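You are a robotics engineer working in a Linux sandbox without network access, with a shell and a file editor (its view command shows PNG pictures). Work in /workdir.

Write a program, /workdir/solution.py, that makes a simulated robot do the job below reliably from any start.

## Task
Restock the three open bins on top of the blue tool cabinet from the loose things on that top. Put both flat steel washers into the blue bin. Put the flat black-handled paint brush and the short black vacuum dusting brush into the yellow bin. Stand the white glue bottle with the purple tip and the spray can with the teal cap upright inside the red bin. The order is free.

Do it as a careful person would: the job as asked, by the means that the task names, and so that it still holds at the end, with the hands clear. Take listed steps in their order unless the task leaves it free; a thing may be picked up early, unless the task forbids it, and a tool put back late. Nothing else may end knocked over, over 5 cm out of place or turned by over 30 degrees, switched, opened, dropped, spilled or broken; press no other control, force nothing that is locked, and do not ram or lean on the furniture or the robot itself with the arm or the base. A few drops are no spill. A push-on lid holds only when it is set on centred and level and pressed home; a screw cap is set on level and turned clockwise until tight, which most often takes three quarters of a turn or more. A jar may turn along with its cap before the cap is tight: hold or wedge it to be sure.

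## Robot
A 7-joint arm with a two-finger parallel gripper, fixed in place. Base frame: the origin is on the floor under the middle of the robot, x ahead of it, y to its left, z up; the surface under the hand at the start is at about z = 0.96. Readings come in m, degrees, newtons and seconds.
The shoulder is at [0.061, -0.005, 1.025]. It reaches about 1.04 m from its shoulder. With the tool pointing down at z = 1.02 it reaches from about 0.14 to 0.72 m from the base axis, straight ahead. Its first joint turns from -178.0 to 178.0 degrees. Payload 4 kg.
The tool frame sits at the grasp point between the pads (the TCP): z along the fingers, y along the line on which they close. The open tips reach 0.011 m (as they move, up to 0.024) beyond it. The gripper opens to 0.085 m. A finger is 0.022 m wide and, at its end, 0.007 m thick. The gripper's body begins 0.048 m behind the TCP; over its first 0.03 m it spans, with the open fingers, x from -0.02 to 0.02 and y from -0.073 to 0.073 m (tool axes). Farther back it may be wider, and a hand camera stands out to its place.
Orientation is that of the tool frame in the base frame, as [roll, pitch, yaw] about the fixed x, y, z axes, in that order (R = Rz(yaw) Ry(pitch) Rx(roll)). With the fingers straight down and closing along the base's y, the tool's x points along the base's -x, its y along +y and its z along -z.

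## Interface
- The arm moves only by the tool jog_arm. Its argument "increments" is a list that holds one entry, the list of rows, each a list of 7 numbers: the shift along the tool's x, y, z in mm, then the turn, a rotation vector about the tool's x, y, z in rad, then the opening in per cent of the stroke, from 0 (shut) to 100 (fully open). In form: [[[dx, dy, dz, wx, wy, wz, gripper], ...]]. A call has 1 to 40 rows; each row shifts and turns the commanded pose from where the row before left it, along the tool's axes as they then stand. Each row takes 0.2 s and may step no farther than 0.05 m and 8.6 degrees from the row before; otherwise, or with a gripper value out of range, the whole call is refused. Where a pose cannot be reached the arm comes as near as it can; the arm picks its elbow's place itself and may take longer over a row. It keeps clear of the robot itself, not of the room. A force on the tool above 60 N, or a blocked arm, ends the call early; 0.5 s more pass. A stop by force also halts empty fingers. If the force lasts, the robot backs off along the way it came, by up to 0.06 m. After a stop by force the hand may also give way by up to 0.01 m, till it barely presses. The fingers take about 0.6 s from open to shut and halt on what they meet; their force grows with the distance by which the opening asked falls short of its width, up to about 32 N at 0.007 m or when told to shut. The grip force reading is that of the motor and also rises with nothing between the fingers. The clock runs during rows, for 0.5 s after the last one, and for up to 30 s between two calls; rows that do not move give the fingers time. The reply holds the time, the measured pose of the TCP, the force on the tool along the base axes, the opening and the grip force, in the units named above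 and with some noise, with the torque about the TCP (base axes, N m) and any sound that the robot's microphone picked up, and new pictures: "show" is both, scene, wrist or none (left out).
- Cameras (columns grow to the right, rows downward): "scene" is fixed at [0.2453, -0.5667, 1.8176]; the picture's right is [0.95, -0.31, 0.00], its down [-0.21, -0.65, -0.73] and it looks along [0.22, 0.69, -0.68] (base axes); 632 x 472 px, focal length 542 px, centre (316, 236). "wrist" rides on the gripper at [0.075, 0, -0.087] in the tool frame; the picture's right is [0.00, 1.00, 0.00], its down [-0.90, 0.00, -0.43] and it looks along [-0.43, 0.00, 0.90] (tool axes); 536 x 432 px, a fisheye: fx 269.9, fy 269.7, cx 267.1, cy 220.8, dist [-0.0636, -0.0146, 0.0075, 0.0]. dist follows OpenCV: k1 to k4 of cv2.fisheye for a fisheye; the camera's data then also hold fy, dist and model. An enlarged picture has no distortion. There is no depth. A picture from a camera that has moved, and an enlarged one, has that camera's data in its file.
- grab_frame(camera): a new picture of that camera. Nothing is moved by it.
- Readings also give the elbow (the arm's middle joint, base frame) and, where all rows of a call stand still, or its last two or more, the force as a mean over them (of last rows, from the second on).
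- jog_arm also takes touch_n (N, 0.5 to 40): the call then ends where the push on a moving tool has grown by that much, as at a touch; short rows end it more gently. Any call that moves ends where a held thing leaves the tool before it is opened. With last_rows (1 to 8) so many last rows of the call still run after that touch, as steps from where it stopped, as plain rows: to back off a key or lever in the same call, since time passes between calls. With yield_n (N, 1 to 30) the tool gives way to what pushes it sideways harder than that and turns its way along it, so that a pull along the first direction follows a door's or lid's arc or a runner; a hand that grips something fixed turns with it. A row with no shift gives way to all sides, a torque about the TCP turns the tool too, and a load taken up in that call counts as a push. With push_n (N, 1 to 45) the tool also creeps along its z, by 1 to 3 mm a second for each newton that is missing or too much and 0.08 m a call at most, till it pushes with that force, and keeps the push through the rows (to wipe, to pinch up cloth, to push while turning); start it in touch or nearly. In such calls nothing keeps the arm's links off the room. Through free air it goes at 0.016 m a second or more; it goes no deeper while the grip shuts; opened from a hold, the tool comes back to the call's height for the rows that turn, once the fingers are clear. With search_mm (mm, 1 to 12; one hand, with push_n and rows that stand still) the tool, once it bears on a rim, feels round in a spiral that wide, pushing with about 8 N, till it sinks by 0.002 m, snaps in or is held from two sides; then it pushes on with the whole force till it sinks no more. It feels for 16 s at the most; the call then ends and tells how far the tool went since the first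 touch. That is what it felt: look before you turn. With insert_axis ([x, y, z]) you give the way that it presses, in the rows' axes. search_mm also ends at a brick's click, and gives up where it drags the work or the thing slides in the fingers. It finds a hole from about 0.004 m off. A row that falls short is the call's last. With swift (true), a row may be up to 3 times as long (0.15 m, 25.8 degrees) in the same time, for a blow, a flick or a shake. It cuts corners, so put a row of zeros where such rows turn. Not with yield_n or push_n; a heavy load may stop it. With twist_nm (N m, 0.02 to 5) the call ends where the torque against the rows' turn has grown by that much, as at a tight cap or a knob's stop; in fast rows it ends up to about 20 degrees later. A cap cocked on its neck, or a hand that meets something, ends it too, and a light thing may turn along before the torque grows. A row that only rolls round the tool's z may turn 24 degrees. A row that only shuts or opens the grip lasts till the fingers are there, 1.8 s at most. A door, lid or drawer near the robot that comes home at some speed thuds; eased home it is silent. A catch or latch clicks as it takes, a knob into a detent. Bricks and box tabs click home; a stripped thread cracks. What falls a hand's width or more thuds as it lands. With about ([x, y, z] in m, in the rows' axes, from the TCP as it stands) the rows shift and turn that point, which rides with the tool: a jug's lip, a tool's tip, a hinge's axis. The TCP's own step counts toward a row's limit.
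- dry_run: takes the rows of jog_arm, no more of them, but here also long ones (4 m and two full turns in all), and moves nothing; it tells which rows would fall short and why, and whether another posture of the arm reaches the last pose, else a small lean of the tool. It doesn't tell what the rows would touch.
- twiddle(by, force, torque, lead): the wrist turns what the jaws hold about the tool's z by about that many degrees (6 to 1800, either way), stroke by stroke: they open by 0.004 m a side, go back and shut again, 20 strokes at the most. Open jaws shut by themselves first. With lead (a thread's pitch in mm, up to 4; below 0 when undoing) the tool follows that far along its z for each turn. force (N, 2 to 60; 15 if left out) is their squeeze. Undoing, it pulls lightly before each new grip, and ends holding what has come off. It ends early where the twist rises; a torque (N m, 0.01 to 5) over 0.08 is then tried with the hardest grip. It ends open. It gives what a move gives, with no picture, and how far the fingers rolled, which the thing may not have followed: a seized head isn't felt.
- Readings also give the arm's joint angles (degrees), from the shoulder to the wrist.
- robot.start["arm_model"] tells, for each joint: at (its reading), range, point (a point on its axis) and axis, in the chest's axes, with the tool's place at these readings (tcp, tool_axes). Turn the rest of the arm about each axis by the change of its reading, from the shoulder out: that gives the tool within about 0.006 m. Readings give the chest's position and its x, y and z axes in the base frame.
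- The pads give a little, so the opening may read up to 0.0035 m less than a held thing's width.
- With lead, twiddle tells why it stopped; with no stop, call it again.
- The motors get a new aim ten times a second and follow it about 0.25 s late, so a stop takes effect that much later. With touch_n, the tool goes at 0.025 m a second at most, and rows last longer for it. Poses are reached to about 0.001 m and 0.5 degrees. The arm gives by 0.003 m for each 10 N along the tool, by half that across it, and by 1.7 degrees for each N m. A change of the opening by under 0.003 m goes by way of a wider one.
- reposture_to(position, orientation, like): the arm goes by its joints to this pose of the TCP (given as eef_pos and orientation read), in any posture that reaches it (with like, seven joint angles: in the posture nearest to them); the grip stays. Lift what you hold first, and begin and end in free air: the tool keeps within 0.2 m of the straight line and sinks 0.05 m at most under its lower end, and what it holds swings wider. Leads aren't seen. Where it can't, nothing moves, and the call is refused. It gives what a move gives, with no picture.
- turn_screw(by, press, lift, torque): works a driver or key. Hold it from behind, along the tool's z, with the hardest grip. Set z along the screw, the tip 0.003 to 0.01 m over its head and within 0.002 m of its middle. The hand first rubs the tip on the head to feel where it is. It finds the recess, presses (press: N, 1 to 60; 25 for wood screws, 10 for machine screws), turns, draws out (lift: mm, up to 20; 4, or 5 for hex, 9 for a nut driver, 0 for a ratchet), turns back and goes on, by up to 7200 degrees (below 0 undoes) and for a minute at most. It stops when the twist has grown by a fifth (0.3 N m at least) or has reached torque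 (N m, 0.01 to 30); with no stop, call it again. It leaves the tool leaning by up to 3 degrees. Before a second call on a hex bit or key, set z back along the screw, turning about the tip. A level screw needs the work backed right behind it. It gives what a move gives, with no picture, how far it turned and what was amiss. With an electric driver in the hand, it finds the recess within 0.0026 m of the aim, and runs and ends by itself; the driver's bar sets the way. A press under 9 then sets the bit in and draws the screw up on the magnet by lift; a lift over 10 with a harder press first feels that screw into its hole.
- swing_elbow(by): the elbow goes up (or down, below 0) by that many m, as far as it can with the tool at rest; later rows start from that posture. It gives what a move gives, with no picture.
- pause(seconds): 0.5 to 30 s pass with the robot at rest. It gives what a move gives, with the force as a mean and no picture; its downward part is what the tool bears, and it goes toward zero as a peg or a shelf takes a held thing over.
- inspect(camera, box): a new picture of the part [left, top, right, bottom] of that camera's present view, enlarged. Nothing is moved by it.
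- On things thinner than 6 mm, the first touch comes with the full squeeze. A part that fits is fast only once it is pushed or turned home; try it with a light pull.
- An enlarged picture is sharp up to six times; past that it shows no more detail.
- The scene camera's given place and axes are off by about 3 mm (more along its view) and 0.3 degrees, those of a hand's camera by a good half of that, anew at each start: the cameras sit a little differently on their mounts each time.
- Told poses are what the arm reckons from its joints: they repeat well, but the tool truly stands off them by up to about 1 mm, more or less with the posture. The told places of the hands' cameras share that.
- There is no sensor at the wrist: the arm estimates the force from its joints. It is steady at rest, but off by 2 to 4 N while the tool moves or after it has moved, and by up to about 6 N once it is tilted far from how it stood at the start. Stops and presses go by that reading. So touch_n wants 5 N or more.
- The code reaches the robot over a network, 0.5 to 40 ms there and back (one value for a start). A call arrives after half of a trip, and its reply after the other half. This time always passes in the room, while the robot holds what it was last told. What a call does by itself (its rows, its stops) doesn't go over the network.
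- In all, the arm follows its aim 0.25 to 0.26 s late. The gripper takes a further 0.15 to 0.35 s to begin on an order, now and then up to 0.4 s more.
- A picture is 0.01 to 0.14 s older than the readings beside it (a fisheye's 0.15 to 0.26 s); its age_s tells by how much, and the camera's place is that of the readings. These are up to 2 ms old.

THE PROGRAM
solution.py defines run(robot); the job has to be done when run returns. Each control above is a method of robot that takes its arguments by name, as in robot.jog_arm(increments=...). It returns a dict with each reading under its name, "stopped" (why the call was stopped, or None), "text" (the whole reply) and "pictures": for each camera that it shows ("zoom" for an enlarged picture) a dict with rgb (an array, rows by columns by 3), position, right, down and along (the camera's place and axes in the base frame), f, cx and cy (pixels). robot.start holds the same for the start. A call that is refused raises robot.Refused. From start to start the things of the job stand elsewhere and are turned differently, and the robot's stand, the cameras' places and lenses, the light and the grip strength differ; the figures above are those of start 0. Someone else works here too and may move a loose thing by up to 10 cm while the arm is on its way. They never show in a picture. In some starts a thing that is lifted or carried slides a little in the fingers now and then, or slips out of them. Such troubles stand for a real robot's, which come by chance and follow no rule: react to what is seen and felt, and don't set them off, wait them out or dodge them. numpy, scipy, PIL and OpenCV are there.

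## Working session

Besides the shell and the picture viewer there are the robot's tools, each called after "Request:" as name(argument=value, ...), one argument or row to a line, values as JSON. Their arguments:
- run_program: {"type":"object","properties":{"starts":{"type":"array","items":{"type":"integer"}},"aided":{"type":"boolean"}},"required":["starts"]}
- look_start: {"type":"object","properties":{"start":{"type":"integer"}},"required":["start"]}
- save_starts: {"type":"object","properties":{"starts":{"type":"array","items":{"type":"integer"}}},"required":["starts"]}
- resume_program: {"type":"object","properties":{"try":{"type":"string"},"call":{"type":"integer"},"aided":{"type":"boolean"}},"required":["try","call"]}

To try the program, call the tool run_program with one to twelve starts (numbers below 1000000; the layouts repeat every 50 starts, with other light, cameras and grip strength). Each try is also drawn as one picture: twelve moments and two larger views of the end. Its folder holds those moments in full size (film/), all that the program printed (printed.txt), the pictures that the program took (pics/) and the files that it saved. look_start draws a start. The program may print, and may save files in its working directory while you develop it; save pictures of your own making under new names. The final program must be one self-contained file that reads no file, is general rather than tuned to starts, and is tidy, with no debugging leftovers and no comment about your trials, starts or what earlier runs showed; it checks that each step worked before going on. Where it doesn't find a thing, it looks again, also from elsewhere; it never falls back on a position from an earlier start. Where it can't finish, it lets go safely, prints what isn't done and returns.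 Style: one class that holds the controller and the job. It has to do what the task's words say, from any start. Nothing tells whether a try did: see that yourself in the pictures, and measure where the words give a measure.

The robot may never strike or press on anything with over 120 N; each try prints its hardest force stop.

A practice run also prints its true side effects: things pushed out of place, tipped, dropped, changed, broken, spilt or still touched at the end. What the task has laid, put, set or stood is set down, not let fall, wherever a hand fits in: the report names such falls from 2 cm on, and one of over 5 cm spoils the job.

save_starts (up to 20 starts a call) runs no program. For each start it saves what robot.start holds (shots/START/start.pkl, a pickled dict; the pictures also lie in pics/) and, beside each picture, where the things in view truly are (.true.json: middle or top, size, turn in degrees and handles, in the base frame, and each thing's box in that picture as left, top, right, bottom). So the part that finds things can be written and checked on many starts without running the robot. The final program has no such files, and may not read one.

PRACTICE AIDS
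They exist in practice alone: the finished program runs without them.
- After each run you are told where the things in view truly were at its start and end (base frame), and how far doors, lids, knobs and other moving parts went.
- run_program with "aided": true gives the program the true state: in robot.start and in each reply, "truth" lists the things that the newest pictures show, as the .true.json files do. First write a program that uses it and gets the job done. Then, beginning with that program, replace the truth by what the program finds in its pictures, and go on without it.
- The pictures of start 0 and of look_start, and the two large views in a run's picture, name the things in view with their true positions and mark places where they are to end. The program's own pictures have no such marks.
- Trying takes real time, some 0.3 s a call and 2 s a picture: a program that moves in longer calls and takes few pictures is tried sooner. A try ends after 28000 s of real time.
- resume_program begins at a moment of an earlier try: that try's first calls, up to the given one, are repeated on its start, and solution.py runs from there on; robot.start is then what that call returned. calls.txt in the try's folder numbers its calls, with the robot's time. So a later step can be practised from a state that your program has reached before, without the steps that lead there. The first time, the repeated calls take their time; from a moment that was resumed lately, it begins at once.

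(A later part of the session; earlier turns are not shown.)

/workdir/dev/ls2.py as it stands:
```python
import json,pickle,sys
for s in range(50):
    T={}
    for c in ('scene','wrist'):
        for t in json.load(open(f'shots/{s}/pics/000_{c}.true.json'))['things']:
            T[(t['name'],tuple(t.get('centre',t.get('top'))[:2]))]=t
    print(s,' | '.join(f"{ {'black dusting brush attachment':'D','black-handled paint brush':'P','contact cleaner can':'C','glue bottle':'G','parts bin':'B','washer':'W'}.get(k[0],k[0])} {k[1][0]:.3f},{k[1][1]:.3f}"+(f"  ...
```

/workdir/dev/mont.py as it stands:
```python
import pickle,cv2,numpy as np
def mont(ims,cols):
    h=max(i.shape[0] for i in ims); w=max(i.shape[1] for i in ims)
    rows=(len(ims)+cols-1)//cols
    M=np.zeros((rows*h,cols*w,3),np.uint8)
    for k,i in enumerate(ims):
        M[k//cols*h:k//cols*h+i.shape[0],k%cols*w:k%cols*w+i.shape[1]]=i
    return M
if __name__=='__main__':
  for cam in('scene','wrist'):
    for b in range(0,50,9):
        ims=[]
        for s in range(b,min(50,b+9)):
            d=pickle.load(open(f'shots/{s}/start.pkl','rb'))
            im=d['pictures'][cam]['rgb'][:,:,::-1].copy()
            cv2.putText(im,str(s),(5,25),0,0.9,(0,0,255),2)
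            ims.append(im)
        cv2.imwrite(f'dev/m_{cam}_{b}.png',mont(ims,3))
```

View /workdir/dev/m_scene_0.png

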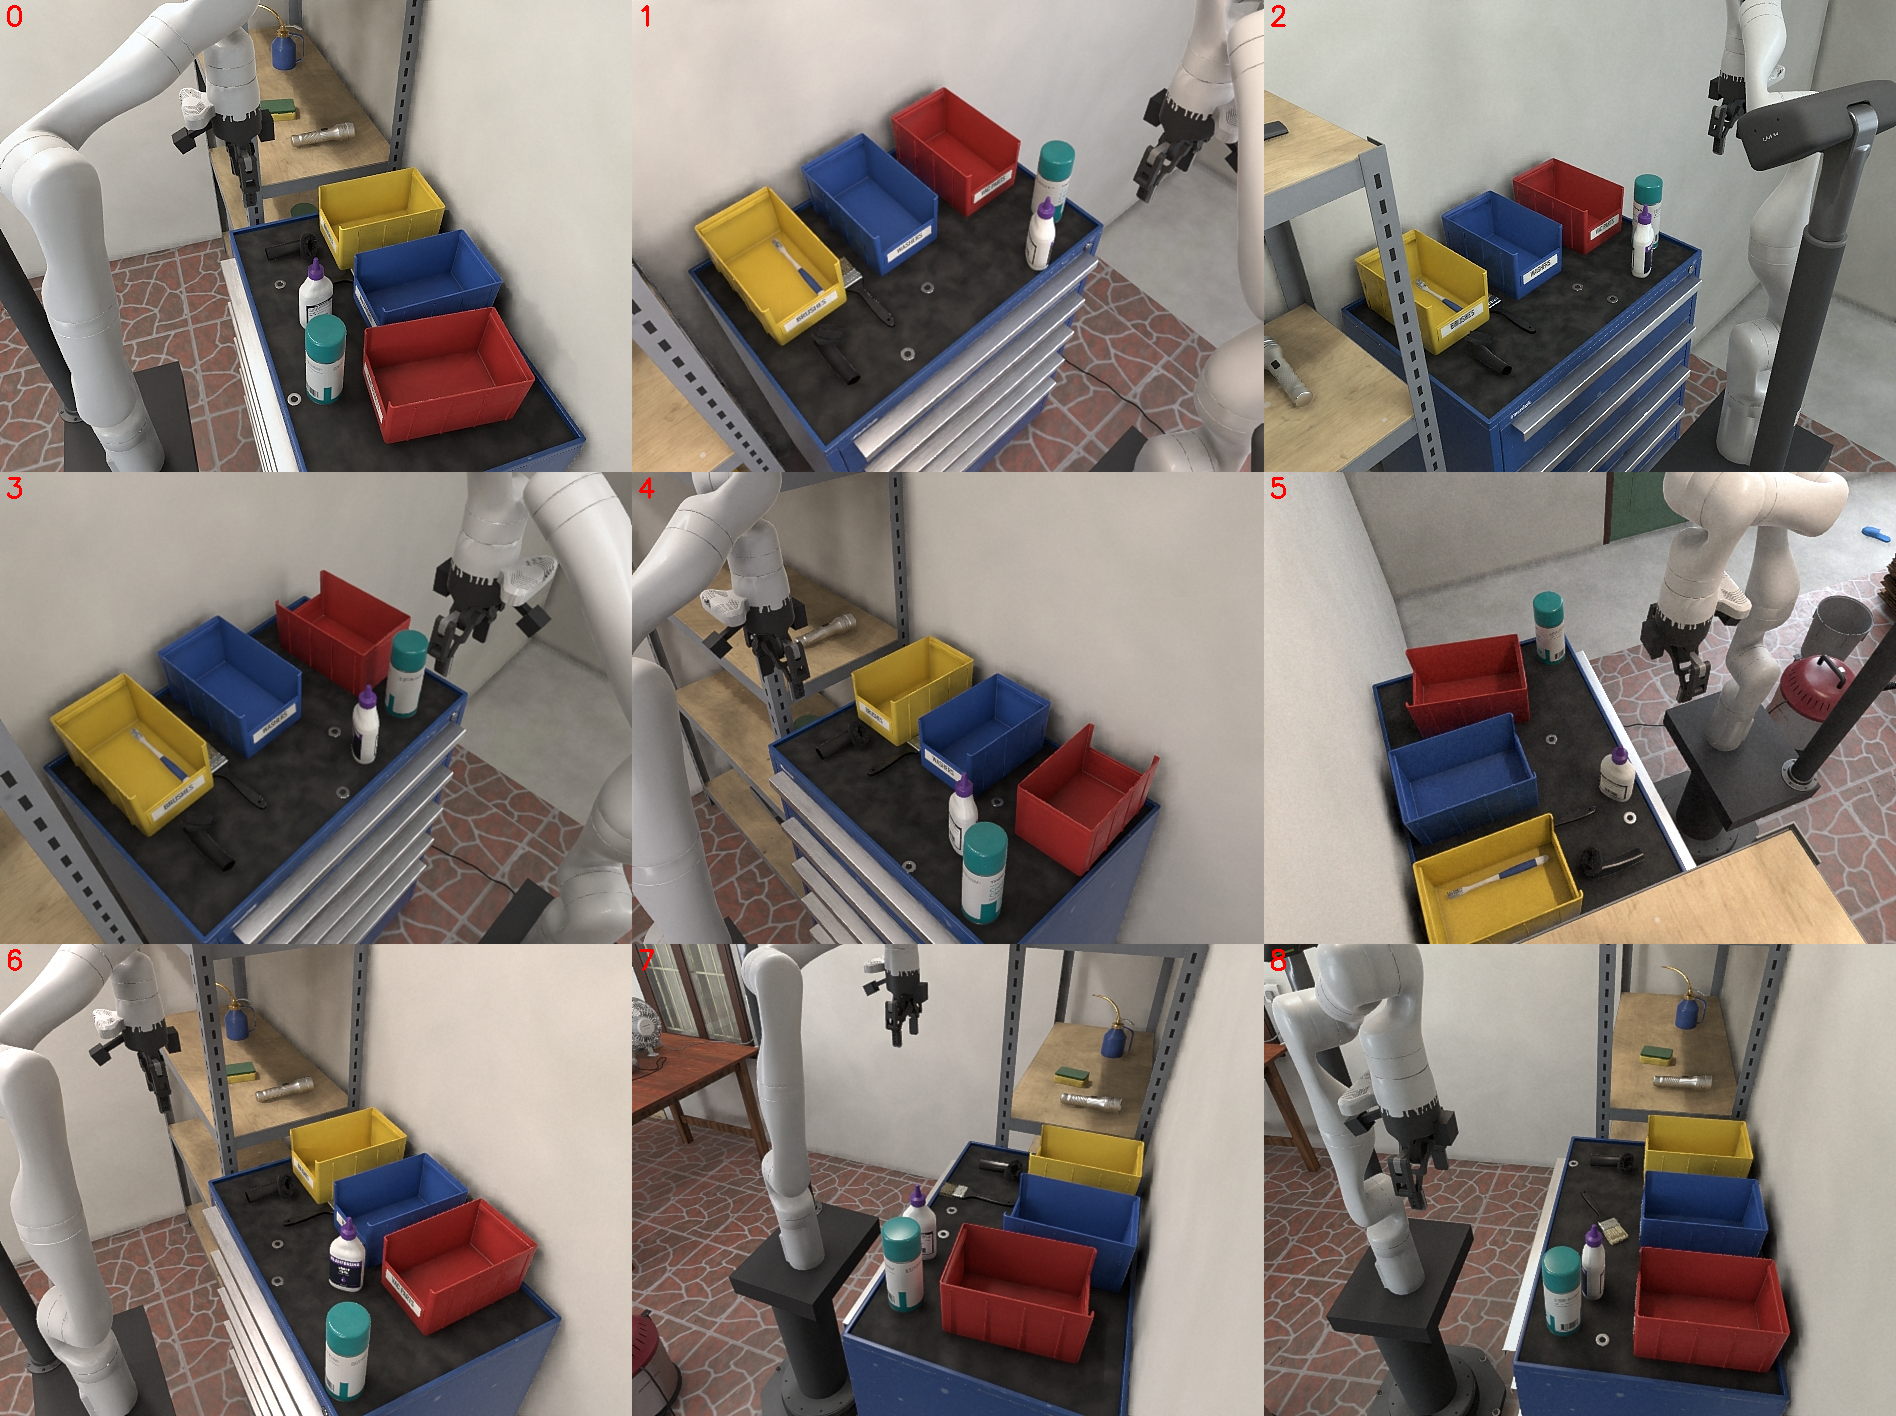

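```bash
cd /workdir; sed -i "s/T\[k\]\['yaw'\]/T[k].get('yaw',999)/" dev/ls2.py; python3 dev/ls2.py | tail -31; cat shots/19/pics/000_scene.true.json
```

```text
19 D 0.458,0.302 -87 | P 0.531,0.200 -90 | C 0.481,-0.164 | G 0.459,-0.053 -125 | B 0.657,-0.140 -90 | B 0.657,0.080 -90 | B 0.657,0.300 -90 | top tool cabinet drawer 0.458,0.080 999 | W 0.452,0.148 | W 0.562,-0.036
20 D 0.508,0.252 -87 | P 0.581,0.150 -90 | C 0.486,-0.047 | G 0.436,0.086 -115 | B 0.698,-0.158 80 | B 0.707,0.030 -90 | B 0.707,0.250 -90 | W 0.424,-0.087 | W 0.545,0.012
21 D 0.508,0.252 -87 | P 0.685,0.129 -89 | C 0.488,-0.239 | G 0.438,0.052 83 | B 0.644,0.007 -95 | B 0.707,-0.190 -90 | B 0.707,0.250 -90 | W 0.491,0.168 | W 0.548,-0.165
22 D 0.508,0.252 -87 | P 0.581,0.150 -90 | C 0.430,-0.095 | G 0.430,0.009 -36 | B 0.645,-0.182 75 | B 0.656,0.012 -92 | B 0.707,0.250 -90 | W 0.436,0.103 | W 0.519,0.004
23 D 0.558,0.302 -87 | P 0.570,0.173 -158 | C 0.576,-0.139 | G 0.474,-0.082 76 | B 0.754,-0.166 97 | B 0.757,0.080 -90 | B 0.757,0.300 -90 | W 0.530,-0.002 | W 0.601,0.064
24 D 0.508,0.202 -87 | P 0.581,0.100 -90 | C 0.469,-0.307 | G 0.474,0.022 -104 | B 0.677,-0.197 -90 | B 0.707,-0.020 -90 | B 0.707,0.200 -90 | W 0.417,0.087 | W 0.423,0.159
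25 D 0.558,0.252 -87 | P 0.631,0.150 -90 | C 0.482,-0.262 | G 0.526,-0.172 171 | B 0.757,0.030 -90 | B 0.757,0.250 -90 | W 0.516,0.210 | W 0.613,0.065
26 D 0.458,0.302 -87 | P 0.531,0.200 -90 | C 0.381,-0.210 | G 0.467,-0.079 62 | B 0.657,0.080 -90 | B 0.657,0.300 -90 | W 0.372,0.091 | W 0.460,0.029
27 D 0.558,0.202 -87 | P 0.592,0.017 -3 | C 0.566,-0.272 | G 0.536,-0.153 116 | B 0.757,-0.020 -90 | B 0.757,0.200 -90 | B 0.780,-0.229 -180 | W 0.465,-0.144 | W 0.512,0.103
28 D 0.458,0.252 -87 | P 0.531,0.150 -90 | C 0.382,-0.230 | G 0.491,-0.216 85 | B 0.581,-0.006 94 | B 0.657,-0.190 -90 | B 0.657,0.250 -90 | W 0.397,-0.147 | W 0.431,-0.132
29 D 0.508,0.252 -87 | P 0.581,0.150 -90 | C 0.488,-0.258 | G 0.535,0.038 -98 | B 0.698,-0.199 -101 | B 0.707,0.030 -90 | B 0.707,0.250 -90 | W 0.413,0.018 | W 0.509,-0.141
30 D 0.508,0.252 -87 | P 0.581,0.150 -90 | C 0.438,-0.251 | G 0.514,-0.140 56 | B 0.707,0.030 -90 | B 0.707,0.250 -90 | B 0.716,-0.162 86 | W 0.448,0.019 | W 0.522,0.080
31 D 0.508,0.302 -87 | P 0.461,0.152 24 | C 0.451,-0.183 | G 0.534,0.005 117 | B 0.707,-0.140 -90 | B 0.707,0.300 -90 | B 0.750,0.075 -8 | W 0.444,0.026 | W 0.470,-0.054
32 D 0.508,0.302 -87 | P 0.535,0.137 178 | C 0.428,-0.201 | G 0.428,-0.106 -76 | B 0.664,-0.168 92 | B 0.707,0.300 -90 | B 0.739,0.065 168 | W 0.409,0.169 | W 0.437,0.056
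33 D 0.458,0.202 -87 | P 0.466,0.071 -6 | C 0.447,-0.296 | G 0.374,-0.081 -114 | B 0.657,-0.240 -90 | B 0.657,-0.020 -90 | B 0.657,0.200 -90 | W 0.369,-0.149 | W 0.375,0.076
34 D 0.558,0.252 -87 | P 0.631,0.150 -90 | C 0.610,-0.210 | G 0.573,-0.100 140 | B 0.749,-0.183 177 | B 0.757,0.030 -90 | B 0.757,0.250 -90 | W 0.531,0.092 | W 0.546,0.057
35 D 0.558,0.202 -87 | P 0.631,0.100 -90 | C 0.574,-0.300 | G 0.518,-0.058 0 | B 0.704,-0.033 -84 | B 0.757,-0.240 -90 | B 0.757,0.200 -90 | W 0.477,0.034 | W 0.510,0.144
36 D 0.558,0.252 -87 | P 0.580,0.093 173 | C 0.524,-0.209 | G 0.528,-0.089 26 | B 0.757,0.030 -90 | B 0.757,0.250 -90 | W 0.462,-0.017 | W 0.610,-0.070
37 D 0.508,0.252 -87 | P 0.581,0.150 -90 | C 0.452,-0.261 | G 0.539,-0.249 92 | B 0.652,-0.004 -99 | B 0.707,-0.190 -90 | B 0.707,0.250 -90 | W 0.448,-0.151 | W 0.463,-0.041
38 D 0.508,0.252 -87 | P 0.517,0.103 -180 | C 0.467,-0.230 | G 0.456,-0.146 -141 | B 0.651,-0.180 107 | B 0.707,0.030 -90 | B 0.707,0.250 -90 | W 0.417,0.288 | W 0.469,-0.034
39 D 0.508,0.252 -87 | P 0.581,0.150 -90 | C 0.432,-0.266 | G 0.431,-0.140 153 | B 0.707,0.030 -90 | B 0.707,0.250 -90 | W 0.443,0.033 | W 0.521,-0.099
40 D 0.458,0.252 -87 | P 0.531,0.150 -90 | C 0.386,-0.220 | G 0.405,-0.058 -56 | B 0.657,0.030 -90 | B 0.657,0.250 -90 | toothbrush 0.655,0.208 0 | W 0.451,0.200 | W 0.483,0.205
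41 D 0.558,0.202 -87 | P 0.535,0.125 -73 | C 0.516,-0.131 | G 0.527,-0.211 178 | B 0.742,0.191 178 | B 0.757,-0.020 -90 | W 0.597,-0.253 | W 0.637,-0.126
42 D 0.558,0.202 -87 | P 0.631,0.100 -90 | C 0.570,-0.288 | G 0.501,-0.176 -166 | B 0.757,-0.240 -90 | B 0.757,-0.020 -90 | B 0.757,0.200 -90 | W 0.469,-0.013 | W 0.502,0.058
43 D 0.508,0.202 -87 | P 0.550,0.082 -96 | C 0.439,-0.269 | G 0.425,-0.090 125 | B 0.639,-0.266 -84 | B 0.661,-0.054 -82 | B 0.707,0.200 -90 | W 0.480,-0.094 | W 0.506,0.020
44 D 0.558,0.202 -87 | P 0.631,0.100 -90 | C 0.566,-0.154 | G 0.583,-0.021 -82 | B 0.757,-0.240 -90 | B 0.757,-0.020 -90 | B 0.757,0.200 -90 | W 0.490,-0.068 | W 0.490,0.052
45 D 0.508,0.202 -87 | P 0.581,0.100 -90 | C 0.432,-0.250 | G 0.503,-0.120 -139 | B 0.707,-0.020 -90 | B 0.707,0.200 -90 | B 0.722,-0.257 90 | W 0.430,0.142 | W 0.638,-0.127
46 D 0.558,0.252 -87 | P 0.574,0.119 175 | C 0.489,-0.255 | G 0.473,-0.136 81 | B 0.741,0.019 -86 | B 0.757,-0.190 -90 | B 0.757,0.250 -90 | W 0.462,0.282 | W 0.604,-0.111
47 D 0.558,0.252 -87 | P 0.581,0.040 174 | C 0.493,-0.231 | G 0.475,-0.061 -102 | B 0.715,-0.197 -72 | B 0.757,0.030 -90 | B 0.757,0.250 -90 | W 0.487,0.085 | W 0.519,0.035
48 D 0.508,0.202 -87 | P 0.534,0.081 175 | C 0.452,-0.300 | G 0.507,-0.068 105 | B 0.671,-0.211 85 | B 0.707,0.200 -90 | B 0.713,-0.009 94 | W 0.446,0.066 | W 0.519,-0.202
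49 D 0.508,0.252 -87 | P 0.581,0.150 -90 | C 0.453,-0.214 | G 0.479,-0.062 -83 | B 0.707,-0.190 -90 | B 0.707,0.030 -90 | B 0.707,0.250 -90 | W 0.431,0.138 | W 0.434,0.042
{"time_s": 0.0, "things": [{"name": "washer", "centre": [0.562, -0.036, 0.961], "size": [0.024, 0.024, 0.003], "yaw": -125.0, "tilt": 0, "foot_top_z": [0.96, 0.963], "box": [361, 338, 374, 348]}, {"name": "parts bin", "centre": [0.657, 0.08, 1.022], "size": [0.15, 0.235, 0.125], "yaw": -90.0, "tilt": 0, "foot_top_z": [0.96, 1.085], "handles": [[0.543, 0.08, 1.025]], "box": [293, 203, 428, 333]}, {"name": "washer", "centre": [0.452, 0.148, 0.961], "size": [0.024, 0.024, 0.003], "yaw": -131.0, "tilt": 0, "foot_top_z": [0.96, 0.963], "box": [256, 314, 268, 323]}, {"name": "black-handled paint brush", "centre": [0.531, 0.2, 0.966], "size": [0.042, 0.178, 0.012], "yaw": -90.0, "tilt": 0, "foot_top_z": [0.96, 0.971], "box": [241, 264, 295, 307]}, {"name": "parts bin", "centre": [0.657, 0.3, 1.022], "size": [0.15, 0.235, 0.125], "yaw": -90.0, "tilt": 0, "foot_top_z": [0.96, 1.085], "handles": [[0.543, 0.3, 1.025]], "box": [227, 162, 350, 275]}, {"name": "black dusting brush attachment", "centre": [0.458, 0.302, 0.979], "size": [0.059, 0.049, 0.11], "yaw": -87.0, "tilt": 91, "foot_top_z": [0.94, 1.017], "box": [190, 249, 244, 288]}, {"name": "glue bottle", "centre": [0.459, -0.053, 1.047], "size": [0.066, 0.042, 0.175], "yaw": -125.0, "tilt": 0, "foot_top_z": [0.96, 1.135], "box": [322, 313, 349, 395]}, {"name": "parts bin", "top": [0.657, -0.14, 0.964], "size": [0.136, 0.221], "yaw": -90.0}, {"name": "contact cleaner can", "centre": [0.481, -0.164, 1.041], "size": [0.066, 0.066, 0.162], "yaw": -153.0, "tilt": 0, "foot_top_z": [0.96, 1.121], "box": [370, 368, 417, 431]}, {"name": "lid", "centre": [0.481, -0.164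, 1.113], "size": [0.066, 0.066, 0.046], "yaw": -153.0, "tilt": 0, "foot_top_z": [1.09, 1.136], "box": [376, 332, 421, 385]}, {"name": "top tool cabinet drawer", "centre": [0.458, 0.08, 0.841], "handles": [[0.305, 0.08, 0.912]], "moves": "slides", "axis": [-1.0, 0.0, 0.0], "now": 0.0, "shut_open": [0.0, 0.375], "box": [143, 291, 322, 472]}]}
```

View /workdir/dev/m_scene_9.png

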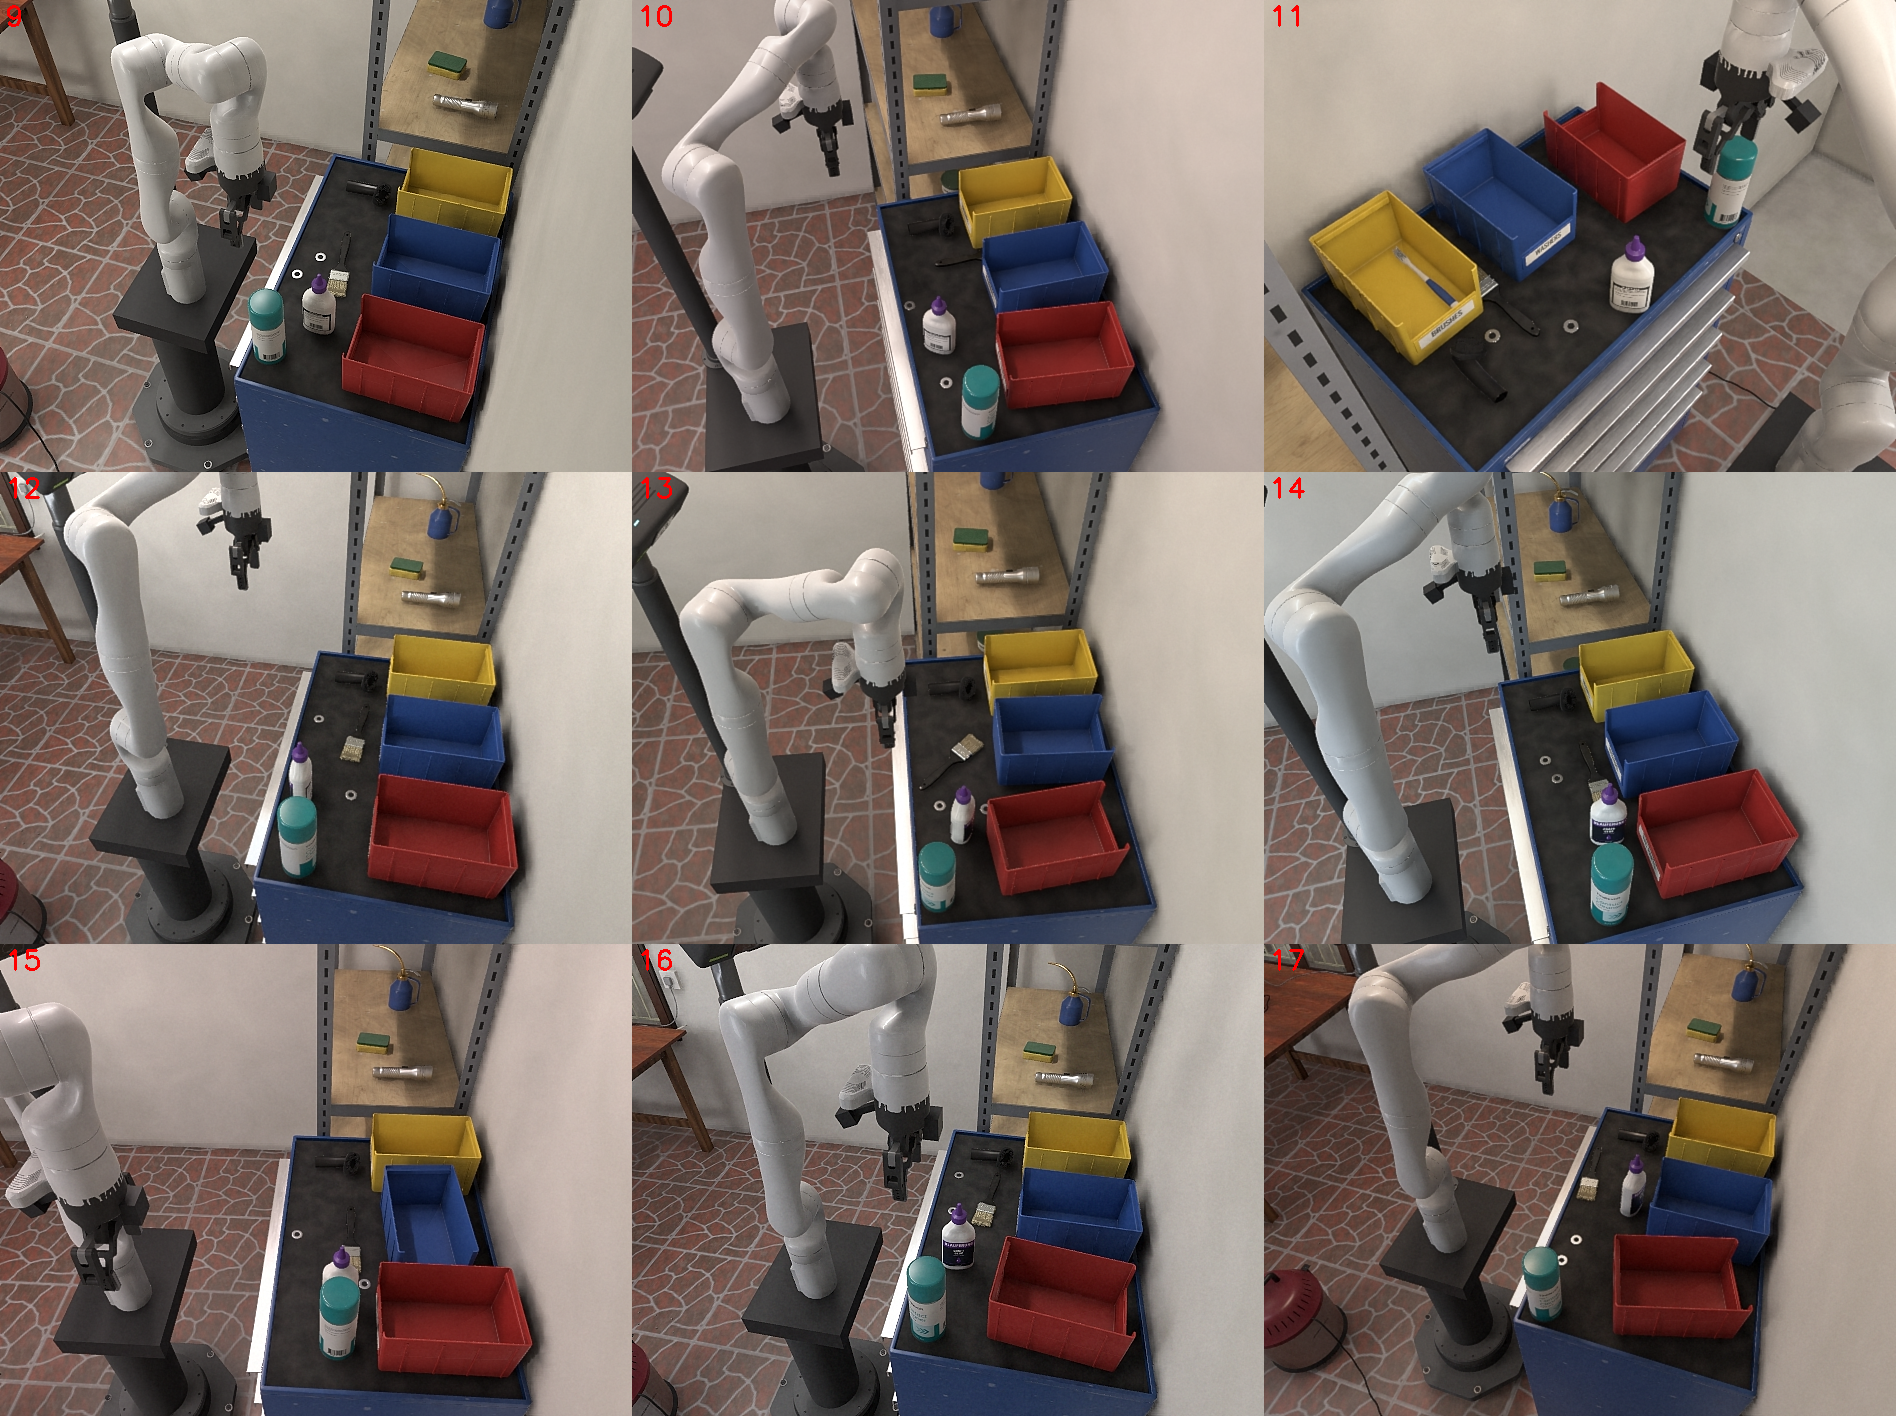

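View /workdir/dev/m_wrist_9.png

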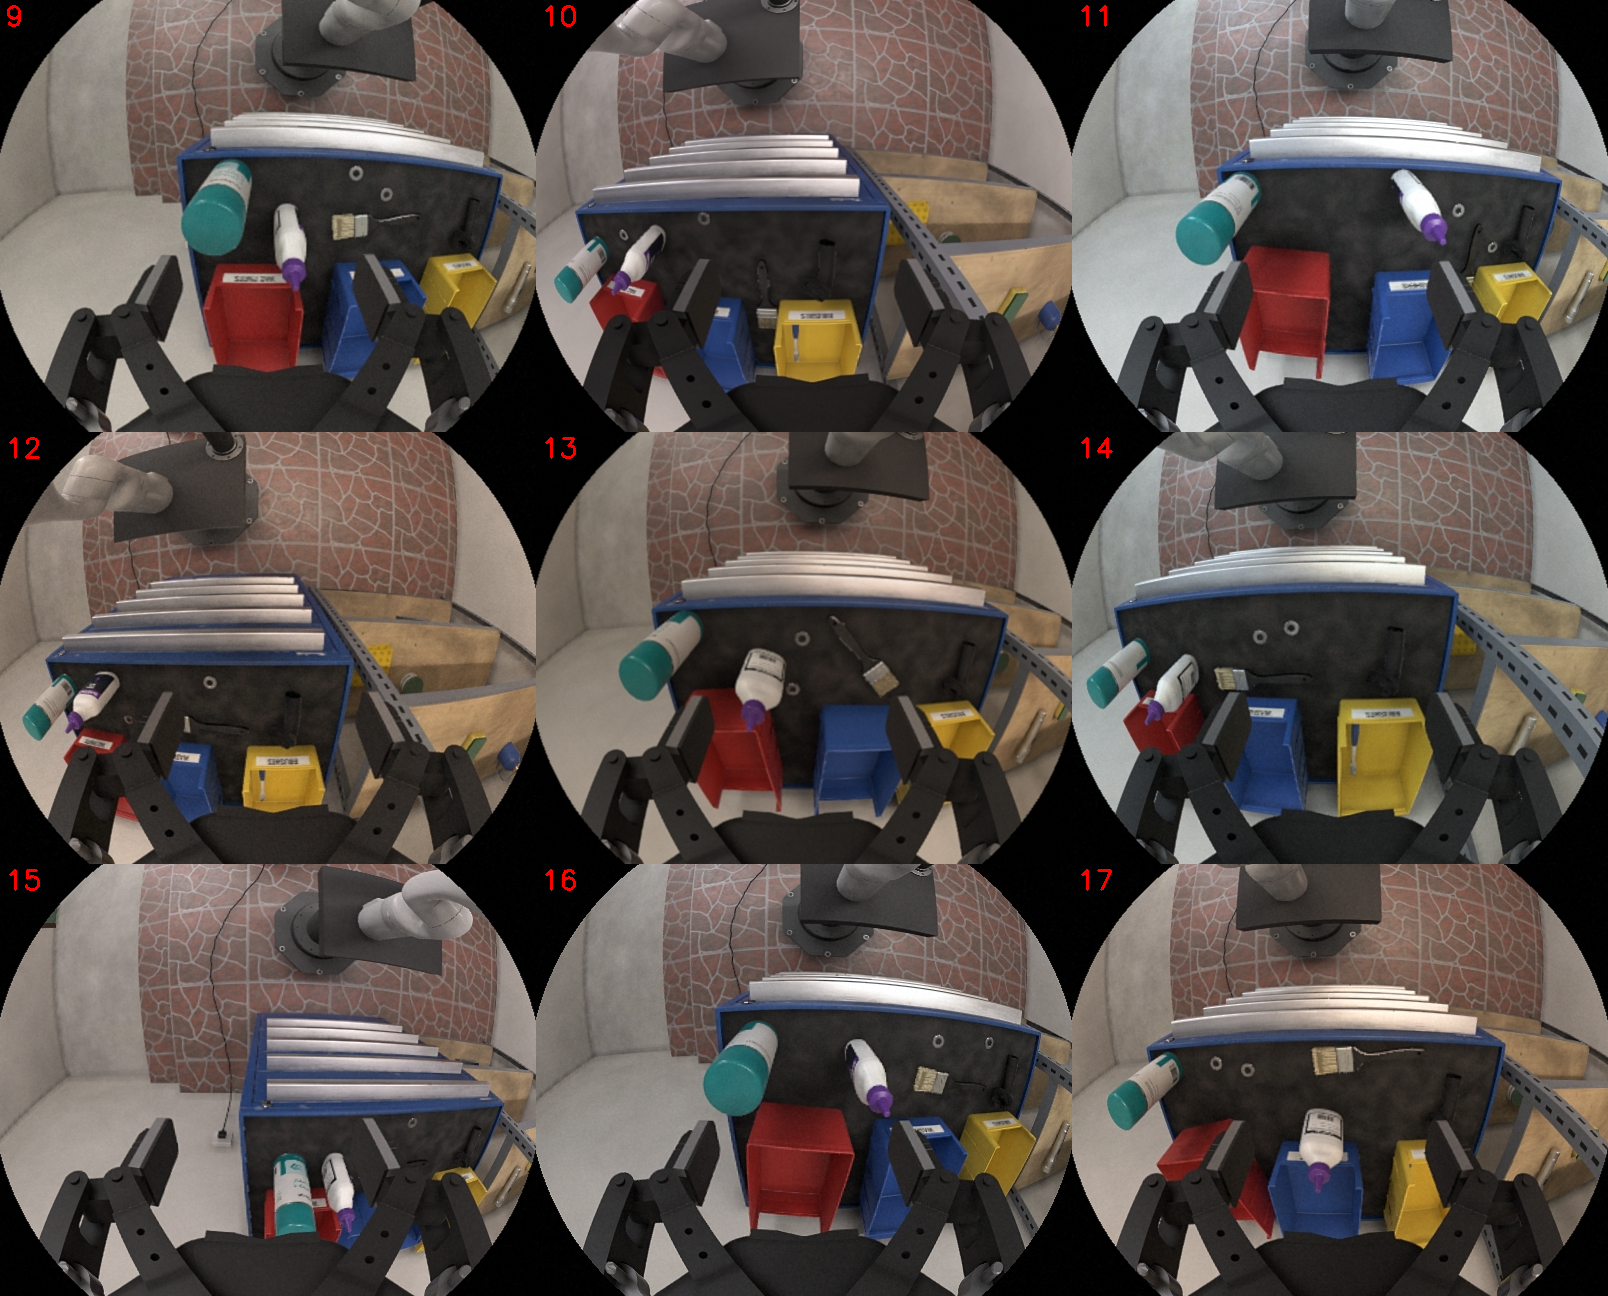

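```bash
cd /workdir; cat > dev/base.py <<'E'
import numpy as np, pickle, time, os
from scipy.spatial.transform import Rotation as Rot
def rot(yaw,tilt=0,az=0):
    # tool x at azimuth yaw when upright; fingers leaning by tilt toward azimuth az
    y=np.radians(yaw);a=np.radians(az)
    R=np.array([[np.cos(y),np.sin(y),0],[np.sin(y),-np.cos(y),0],[0,0,-1]])
    return Rot.from_rotvec(np.radians(tilt)*np.array([np.sin(a),-np.cos(a),0])).as_matrix()@R
class B:
    def __init__(s,robot):
        s.r=robot; s.last=robot.start; s.sync(); s.g=100; s.log=[]
    def sync(s):
        s.p=np.array(s.last['eef_pos']); s.R=Rot.from_euler('xyz',s.last['orientation'],degrees=True).as_matrix()
    def go(s,p=None,R=None,g=None,step=0.04,wait=1,**kw):
        p=s.p if p is None else np.array(p,float); R=s.R if R is None else R
        if g is not None: s.g=g
        w=Rot.from_matrix(s.R.T@R).as_rotvec()
        n=max(1,int(np.ceil(max(np.linalg.norm(p-s.p)/step,np.linalg.norm(w)/0.14))))
        rows=[];Rc=s.R
        for i in range(n):
            rows.append([*(Rc.T@(p-s.p)/n*1000),*(w/n),s.g]); Rc=Rc@Rot.from_rotvec(w/n).as_matrix()
        rows+=[[0,0,0,0,0,0,s.g]]*wait
        rows=[[float(v) for v in r] for r in rows]
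        for i in range(0,len(rows),40):
            s.last=s.r.jog_arm(increments=[rows[i:i+40]],**kw)
            if s.last['stopped']: break
        s.p,s.R=p,R
        L=s.last
        print('go',np.round(p,4),'->',L['eef_pos'],L['orientation'],'F',L['force'],'w',L['gripper_width'],L['finger_force'],'q',L['joint angles'],'t',L['clock'],L['stopped'])
        if s.last['stopped']: print(s.last['text']); s.sync()
        return s.last
    def pic(s,cam,box=None,tag=''):
        r=s.r.grab_frame(camera=cam) if box is None else s.r.inspect(camera=cam,box=[int(v) for v in box])
        P=list(r['pictures'].values())[0]
        s.log.append(dict(tag=tag,cam=cam,box=box,pic=P,pos=s.last['eef_pos'],ori=s.last['orientation'],w=s.last['gripper_width'],truth=r.get('truth')))
        return r
    def scene_at(s,X,half,tag=''):
        c=s.r.start['pictures']['scene']; d=np.array(X)-c['position']; z=d@c['along']
        u=c['cx']+c['f']*(d@c['right'])/z; v=c['cy']+c['f']*(d@c['down'])/z; h=half*c['f']/z
        return s.pic('scene',[max(0,u-h*1.33),max(0,v-h),min(632,u+h*1.33),min(472,v+h)],tag)
    def save(s): pickle.dump(s.log,open('log.pkl','wb'))
E
cat dev/base.py - > solution.py <<'E'
def run(robot):
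    b=B(robot); print(os.getcwd(), [a for a in dir(robot) if not a.startswith('_')])
    r=b.go([0.45,0.05,1.26],rot(180)); print(r.keys()); print(r['text'])
    r=b.pic('wrist'); print(r.keys(), r['text'])
    r=b.pic('wrist',[134,108,402,324]); print(r['text']); print({k:(v if k!='rgb' else v.shape) for k,v in r['pictures']['zoom'].items()})
    r=b.pic('wrist',[60,20,476,260]); print({k:(v if k!='rgb' else v.shape) for k,v in r['pictures']['zoom'].items()})
    print(robot.dry_run(increments=[[[0,0,0,0,0,1.5,100],[0,0,0,0,0,1.5,100]]]))
    print(robot.dry_run(increments=[[[0,0,0,0,0,-1.5,100],[0,0,0,0,0,-1.5,100]]]))
    for t in robot.start['truth'] if isinstance(robot.start['truth'],list) else robot.start['truth']['things']:
        print(t)
    b.scene_at([0.452,0.069,1.06],0.1,'glue')
    b.scene_at([0.419,-0.082,1.05],0.1,'can')
    b.scene_at([0.602,-0.152,1.02],0.14,'red')
    b.scene_at([0.458,0.252,0.98],0.08,'dust')
    b.go([0.42,0.25,1.26]); b.go([0.44,0.25,1.10]); b.pic('wrist'); b.pic('wrist',[134,108,402,324])
    b.go([0.44,0.19,1.22]); b.go([0.5,0.17,1.2]); b.pic('wrist'); b.pic('wrist',[134,108,402,324])
    b.save()
E
```

```text
(no output)
```

Request:
run_program(
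  starts=[0],
  aided=true,
)

```text
start 0: the program ran to its end; ended at 8 s after 18 calls; force stops 0; side effects: none; picture: runs/004_start0/film.png
truly, at the start (base frame, m): washer middle [0.362, -0.086, 0.961], turned -111.0 degrees; parts bin middle [0.657, 0.03, 1.022], turned -90.0 degrees; washer middle [0.409, 0.181, 0.961], turned -120.0 degrees; black-handled paint brush middle [0.531, 0.15, 0.966], turned -90.0 degrees; parts bin middle [0.657, 0.25, 1.022], turned -90.0 degrees; black dusting brush attachment middle [0.458, 0.252, 0.979], turned -87.0 degrees; glue bottle middle [0.452, 0.069, 1.047], turned -167.0 degrees; parts bin top [0.602, -0.152, 0.964], turned -96.0 degrees; contact cleaner can middle [0.419, -0.082, 1.041], turned 170.0 degrees; lid middle [0.419, -0.082, 1.113], turned 170.0 degrees; toothbrush middle [0.655, 0.208, 0.972], turned 0.0 degrees
truly, at the end (base frame, m): washer middle [0.362, -0.086, 0.961], turned -111.0 degrees; parts bin middle [0.657, 0.03, 1.022], turned -90.0 degrees; washer middle [0.409, 0.181, 0.961], turned -120.0 degrees; black-handled paint brush middle [0.531, 0.15, 0.966], turned -90.0 degrees; parts bin middle [0.657, 0.25, 1.022], turned -90.0 degrees; black dusting brush attachment middle [0.458, 0.252, 0.979], turned -87.0 degrees; glue bottle middle [0.452, 0.069, 1.047], turned -167.0 degrees; parts bin top [0.602, -0.152, 0.964], turned -96.0 degrees; contact cleaner can middle [0.419, -0.082, 1.041], turned 170.0 degrees; lid middle [0.419, -0.082, 1.113], turned 170.0 degrees; toothbrush middle [0.655, 0.208, 0.972], turned 0.0 degrees; parts bin middle [0.602, -0.152, 1.022], turned -96.0 degrees; top tool cabinet drawer middle [0.458, 0.03, 0.841], slid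 to 0.0 (shut 0.0, open 0.375)
truly, parts that move: top tool cabinet drawer slides from 0 (shut) to 375 (open) mm: 0 at the start, 0 to 0 on the way, 0 at the end; second tool cabinet drawer slides from 0 (shut) to 375 (open) mm: 0 at the start, 0 to 0 on the way, 0 at the end
es': [[0.488, -0.14, 1.025]]}, {'name': 'top tool cabinet drawer', 'centre': [0.458, 0.03, 0.841], 'handles': [[0.305, 0.03, 0.912]], 'moves': 'slides', 'axis': [-1.0, 0.0, 0.0], 'now': 0.0, 'shut_open': [0.0, 0.375]}], 'pictures': {}}
{'name': 'washer', 'centre': [0.362, -0.086, 0.961], 'size': [0.024, 0.024, 0.003], 'yaw': -111.0, 'tilt': 0, 'foot_top_z': [0.96, 0.963]}
{'name': 'parts bin', 'centre': [0.657, 0.03, 1.022], 'size': [0.15, 0.235, 0.125], 'yaw': -90.0, 'tilt': 0, 'foot_top_z': [0.96, 1.085], 'handles': [[0.543, 0.03, 1.025]]}
{'name': 'washer', 'centre': [0.409, 0.181, 0.961], 'size': [0.024, 0.024, 0.003], 'yaw': -120.0, 'tilt': 0, 'foot_top_z': [0.96, 0.963]}
{'name': 'black-handled paint brush', 'centre': [0.531, 0.15, 0.966], 'size': [0.042, 0.178, 0.012], 'yaw': -90.0, 'tilt': 0, 'foot_top_z': [0.96, 0.971]}
{'name': 'parts bin', 'centre': [0.657, 0.25, 1.022], 'size': [0.15, 0.235, 0.125], 'yaw': -90.0, 'tilt': 0, 'foot_top_z': [0.96, 1.085], 'handles': [[0.543, 0.25, 1.025]]}
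{'name': 'black dusting brush attachment', 'centre': [0.458, 0.252, 0.979], 'size': [0.059, 0.049, 0.11], 'yaw': -87.0, 'tilt': 91, 'foot_top_z': [0.94, 1.017]}
{'name': 'glue bottle', 'centre': [0.452, 0.069, 1.047], 'size': [0.066, 0.042, 0.175], 'yaw': -167.0, 'tilt': 0, 'foot_top_z': [0.96, 1.135]}
{'name': 'parts bin', 'top': [0.602, -0.152, 0.964], 'size': [0.136, 0.221], 'yaw': -96.0}
{'name': 'contact cleaner can', 'centre': [0.419, -0.082, 1.041], 'size': [0.066, 0.066, 0.162], 'yaw': 170.0, 'tilt': 0, 'foot_top_z': [0.96, 1.121]}
{'name': 'lid', 'centre': [0.419, -0.082, 1.113], 'size': [0.066, 0.066, 0.046], 'yaw': 170.0, 'tilt': 0, 'foot_top_z': [1.09, 1.136]}
{'name': 'toothbrush', 'centre': [0.655, 0.208, 0.972], 'size': [0.19, 0.015, 0.017], 'yaw': 0.0, 'tilt': 0, 'foot_top_z': [0.964, 0.981], 'handles': [[0.617, 0.208, 0.968]]}
go [0.42 0.25 1.26] -> [0.4267, 0.2053, 1.2579] [-179.9, -0.1, 179.9] F [-1.3, 0.7, 2.1] w 0.0851 0.0 q [28.9, 19.8, -0.4, 42.3, 0.2, 117.9, 150.7] t 3.5 None
go [0.44 0.25 1.1 ] -> [0.4468, 0.2058, 1.0983] [179.9, 0.4, 179.9] F [-0.5, -0.3, 2.1] w 0.0851 0.1 q [26.1, 17.0, -2.5, 76.6, 0.8, 86.0, 151.4] t 5.2 None
go [0.44 0.19 1.22] -> [0.4462, 0.145, 1.2187] [179.8, 0.5, 179.9] F [-0.5, 0.5, 1.6] w 0.0851 0.1 q [19.5, 15.3, -1.3, 56.6, 0.3, 107.6, 159.2] t 6.8 None
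go [0.5  0.17 1.2 ] -> [0.5062, 0.1253, 1.1979] [179.8, 0.3, 179.9] F [-0.2, -0.2, 1.8] w 0.0851 0.1 q [16.9, 22.5, 2.7, 50.0, -1.2, 107.1, 165.2] t 7.9 None
```

```bash
cd /workdir; ls -R runs/004_start0 | head -60; cut -c1-900 runs/004_start0/printed.txt | head -60; cat runs/004_start0/calls.txt | cut -c1-200
```

```text
runs/004_start0:
calls.txt
film
film.png
log.pkl
pics
printed.txt
solution.py

runs/004_start0/film:
00_0s.png
01_0s.png
02_0s.png
03_5s.png
04_5s.png
05_5s.png
06_5s.png
07_5s.png
08_5s.png
09_8s.png
10_8s.png
11_8s.png

runs/004_start0/pics:
000_scene.json
000_scene.png
000_wrist.json
000_wrist.png
002_wrist.json
002_wrist.png
003_zoom.json
003_zoom.png
004_zoom.json
004_zoom.png
007_zoom.json
007_zoom.png
008_zoom.json
008_zoom.png
009_zoom.json
009_zoom.png
010_zoom.json
010_zoom.png
014_wrist.json
014_wrist.png
015_zoom.json
015_zoom.png
018_wrist.json
018_wrist.png
019_zoom.json
019_zoom.png
/workdir/runs/004_start0 ['Refused', 'start']
go [0.45 0.05 1.26] -> [0.4504, 0.05, 1.2596] [-180.0, -0.1, 179.9] F [0.5, -0.2, 1.2] w 0.0851 0.0 q [-1.9, 16.2, -15.4, 47.9, 4.7, 116.4, 169.1] t 1.6 None
dict_keys(['stopped', 'text', 'clock', 'eef_pos', 'orientation', 'force', 'wrist_torque', 'gripper_width', 'finger_force', 'joint angles', 'elbow', "joints allow a turn about the tool's z of", 'chest position', 'chest axes', 'truth', 'pictures'])
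clock: 1.6
eef_pos: [0.4504, 0.05, 1.2596]
orientation: [-180.0, -0.1, 179.9]
force: [0.5, -0.2, 1.2]
wrist_torque: [-0.12, -0.09, -0.15]
gripper_width: 0.0851
finger_force: 0.0
joint angles: [-1.9, 16.2, -15.4, 47.9, 4.7, 116.4, 169.1]
elbow: [0.1759, -0.009, 1.4288]
joints allow a turn about the tool's z of: [360.0, -10.0]
chest position: [0.0001, -0.0, 1.0247]
chest axes: [[1.0, -0.0001, 0.0], [0.0001, 1.0, 0.0], [0.0, 0.0, 1.0]]
dict_keys(['stopped', 'text', 'taken', 'truth', 'pictures']) taken
1.64 times; it has an f, cx and cy of its own
{'position': array([0.3755, 0.0503, 1.3474]), 'right': array([0.002 , 1.    , 0.0023]), 'down': array([ 0.9035, -0.0028,  0.4286]), 'along': array([ 0.4286,  0.0012, -0.9035]), 'f': 442.4, 'cx': 265.6, 'cy': 279.1, 'age_s': 0.161, 'rgb': (536, 536, 3)}
{'position': array([0.3755, 0.0502, 1.3474]), 'right': array([0.0017, 1.    , 0.0022]), 'down': array([ 0.9034, -0.0025,  0.4288]), 'along': array([ 0.4288,  0.0013, -0.9034]), 'f': 125.0, 'cx': 267.8, 'cy': 267.8, 'age_s': 0.157, 'rgb': (536, 536, 3)}
{'stopped': None, 'text': 'every row is in reach', 'every row is in reach': '', 'truth': [{'name': 'washer', 'centre': [0.362, -0.086, 0.961], 'size': [0.024, 0.024, 0.003], 'yaw': -111.0, 'tilt': 0, 'foot_top_z': [0.96, 0.963]}, {'name': 'parts bin', 'centre': [0.657, 0.03, 1.022], 'size': [0.15, 0.235, 0.125], 'yaw': -90.0, 'tilt': 0, 'foot_top_z': [0.96, 1.085], 'handles': [[0.543, 0.03, 1.025]]}, {'name': 'washer', 'centre': [0.409, 0.181, 0.961], 'size': [0.024, 0.024, 0.003], 'yaw': -120.0, 'tilt': 0, 'foot_top_z': [0.96, 0.963]}, {'name': 'black-handled paint brush', 'centre': [0.531, 0.15, 0.966], 'size': [0.042, 0.178, 0.012], 'yaw': -90.0, 'tilt': 0, 'foot_top_z': [0.96, 0.971]}, {'name': 'parts bin', 'centre': [0.657, 0.25,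 1.022], 'size': [0.15, 0.235, 0.125], 'yaw': -90.0, 'tilt': 0, 'foot_top_z': [0.96, 1.085], 'handles': [[0.543, 0.25, 1.025]]}, {'name': 'black dusting bru
{'stopped': None, 'text': 'would fall short: row 1, 2 (row 1: joint 6, 7 at its end (1 is at the shoulder); short by 0.001 m and 70.0 degrees; another posture of the arm reaches the last pose)', 'would fall short': 'row 1, 2 (row 1: joint 6, 7 at its end (1 is at the shoulder); short by 0.001 m and 70.0 degrees; another posture of the arm reaches the last pose)', 'truth': [{'name': 'washer', 'centre': [0.362, -0.086, 0.961], 'size': [0.024, 0.024, 0.003], 'yaw': -111.0, 'tilt': 0, 'foot_top_z': [0.96, 0.963]}, {'name': 'parts bin', 'centre': [0.657, 0.03, 1.022], 'size': [0.15, 0.235, 0.125], 'yaw': -90.0, 'tilt': 0, 'foot_top_z': [0.96, 1.085], 'handles': [[0.543, 0.03, 1.025]]}, {'name': 'washer', 'centre': [0.409, 0.181, 0.961], 'size': [0.024, 0.024, 0.003], 'yaw': -120.0, 'tilt': 0, 'foot_top_z': [0.96, 0.963]}, {'name': 'black-handled paint brush', 'centre': [0.531, 0.15, 0.966], '
{'name': 'washer', 'centre': [0.362, -0.086, 0.961], 'size': [0.024, 0.024, 0.003], 'yaw': -111.0, 'tilt': 0, 'foot_top_z': [0.96, 0.963]}
{'name': 'parts bin', 'centre': [0.657, 0.03, 1.022], 'size': [0.15, 0.235, 0.125], 'yaw': -90.0, 'tilt': 0, 'foot_top_z': [0.96, 1.085], 'handles': [[0.543, 0.03, 1.025]]}
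{'name': 'washer', 'centre': [0.409, 0.181, 0.961], 'size': [0.024, 0.024, 0.003], 'yaw': -120.0, 'tilt': 0, 'foot_top_z': [0.96, 0.963]}
{'name': 'black-handled paint brush', 'centre': [0.531, 0.15, 0.966], 'size': [0.042, 0.178, 0.012], 'yaw': -90.0, 'tilt': 0, 'foot_top_z': [0.96, 0.971]}
{'name': 'parts bin', 'centre': [0.657, 0.25, 1.022], 'size': [0.15, 0.235, 0.125], 'yaw': -90.0, 'tilt': 0, 'foot_top_z': [0.96, 1.085], 'handles': [[0.543, 0.25, 1.025]]}
{'name': 'black dusting brush attachment', 'centre': [0.458, 0.252, 0.979], 'size': [0.059, 0.049, 0.11], 'yaw': -87.0, 'tilt': 91, 'foot_top_z': [0.94, 1.017]}
{'name': 'glue bottle', 'centre': [0.452, 0.069, 1.047], 'size': [0.066, 0.042, 0.175], 'yaw': -167.0, 'tilt': 0, 'foot_top_z': [0.96, 1.135]}
{'name': 'parts bin', 'top': [0.602, -0.152, 0.964], 'size': [0.136, 0.221], 'yaw': -96.0}
{'name': 'contact cleaner can', 'centre': [0.419, -0.082, 1.041], 'size': [0.066, 0.066, 0.162], 'yaw': 170.0, 'tilt': 0, 'foot_top_z': [0.96, 1.121]}
{'name': 'lid', 'centre': [0.419, -0.082, 1.113], 'size': [0.066, 0.066, 0.046], 'yaw': 170.0, 'tilt': 0, 'foot_top_z': [1.09, 1.136]}
{'name': 'toothbrush', 'centre': [0.655, 0.208, 0.972], 'size': [0.19, 0.015, 0.017], 'yaw': 0.0, 'tilt': 0, 'foot_top_z': [0.964, 0.981], 'handles': [[0.617, 0.208, 0.968]]}
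go [0.42 0.25 1.26] -> [0.4267, 0.2053, 1.2579] [-179.9, -0.1, 179.9] F [-1.3, 0.7, 2.1] w 0.0851 0.0 q [28.9, 19.8, -0.4, 42.3, 0.2, 117.9, 150.7] t 3.5 None
go [0.44 0.25 1.1 ] -> [0.4468, 0.2058, 1.0983] [179.9, 0.4, 179.9] F [-0.5, -0.3, 2.1] w 0.0851 0.1 q [26.1, 17.0, -2.5, 76.6, 0.8, 86.0, 151.4] t 5.2 None
go [0.44 0.19 1.22] -> [0.4462, 0.145, 1.2187] [179.8, 0.5, 179.9] F [-0.5, 0.5, 1.6] w 0.0851 0.1 q [19.5, 15.3, -1.3, 56.6, 0.3, 107.6, 159.2] t 6.8 None
go [0.5  0.17 1.2 ] -> [0.5062, 0.1253, 1.1979] [179.8, 0.3, 179.9] F [-0.2, -0.2, 1.8] w 0.0851 0.1 q [16.9, 22.5, 2.7, 50.0, -1.2, 107.1, 165.2] t 7.9 None
1 1.6 s jog_arm
2 1.6 s grab_frame
3 1.6 s inspect
4 1.6 s inspect
5 1.6 s dry_run
6 1.6 s dry_run
7 1.6 s inspect
8 1.7 s inspect
9 1.7 s inspect
10 1.7 s inspect
11 3.5 s jog_arm
12 5.2 s jog_arm
13 5.2 s grab_frame
14 5.3 s inspect
15 6.8 s jog_arm
16 7.9 s jog_arm
17 7.9 s grab_frame
18 7.9 s inspect
```

```bash
cd /workdir; cat > dev/m.py <<'E'
import sys,cv2
sys.path.insert(0,'/workdir/dev')
from mont import mont
cols=int(sys.argv[1]); sc=float(sys.argv[2])
ims=[cv2.imread(f) for f in sys.argv[3:]]
ims=[cv2.resize(i,None,fx=sc,fy=sc,interpolation=cv2.INTER_AREA if sc<1 else cv2.INTER_CUBIC) for i in ims]
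cv2.imwrite('/workdir/dev/v.png',mont(ims,cols))
E
cd runs/004_start0/pics; python3 ../../../dev/m.py 3 1 007_zoom.png 008_zoom.png 009_zoom.png 010_zoom.png 003_zoom.png 014_wrist.png 015_zoom.png 018_wrist.png 019_zoom.png; cat 007_zoom.json
```

```text
{"position": [0.2453, -0.5667, 1.8176], "right": [0.9515, -0.3076, 0.0], "down": [-0.2104, -0.6508, -0.7295], "along": [0.2244, 0.6942, -0.6839], "f": 2369.6, "cx": 316.0, "cy": 13.1, "age_s": 0.091}
```

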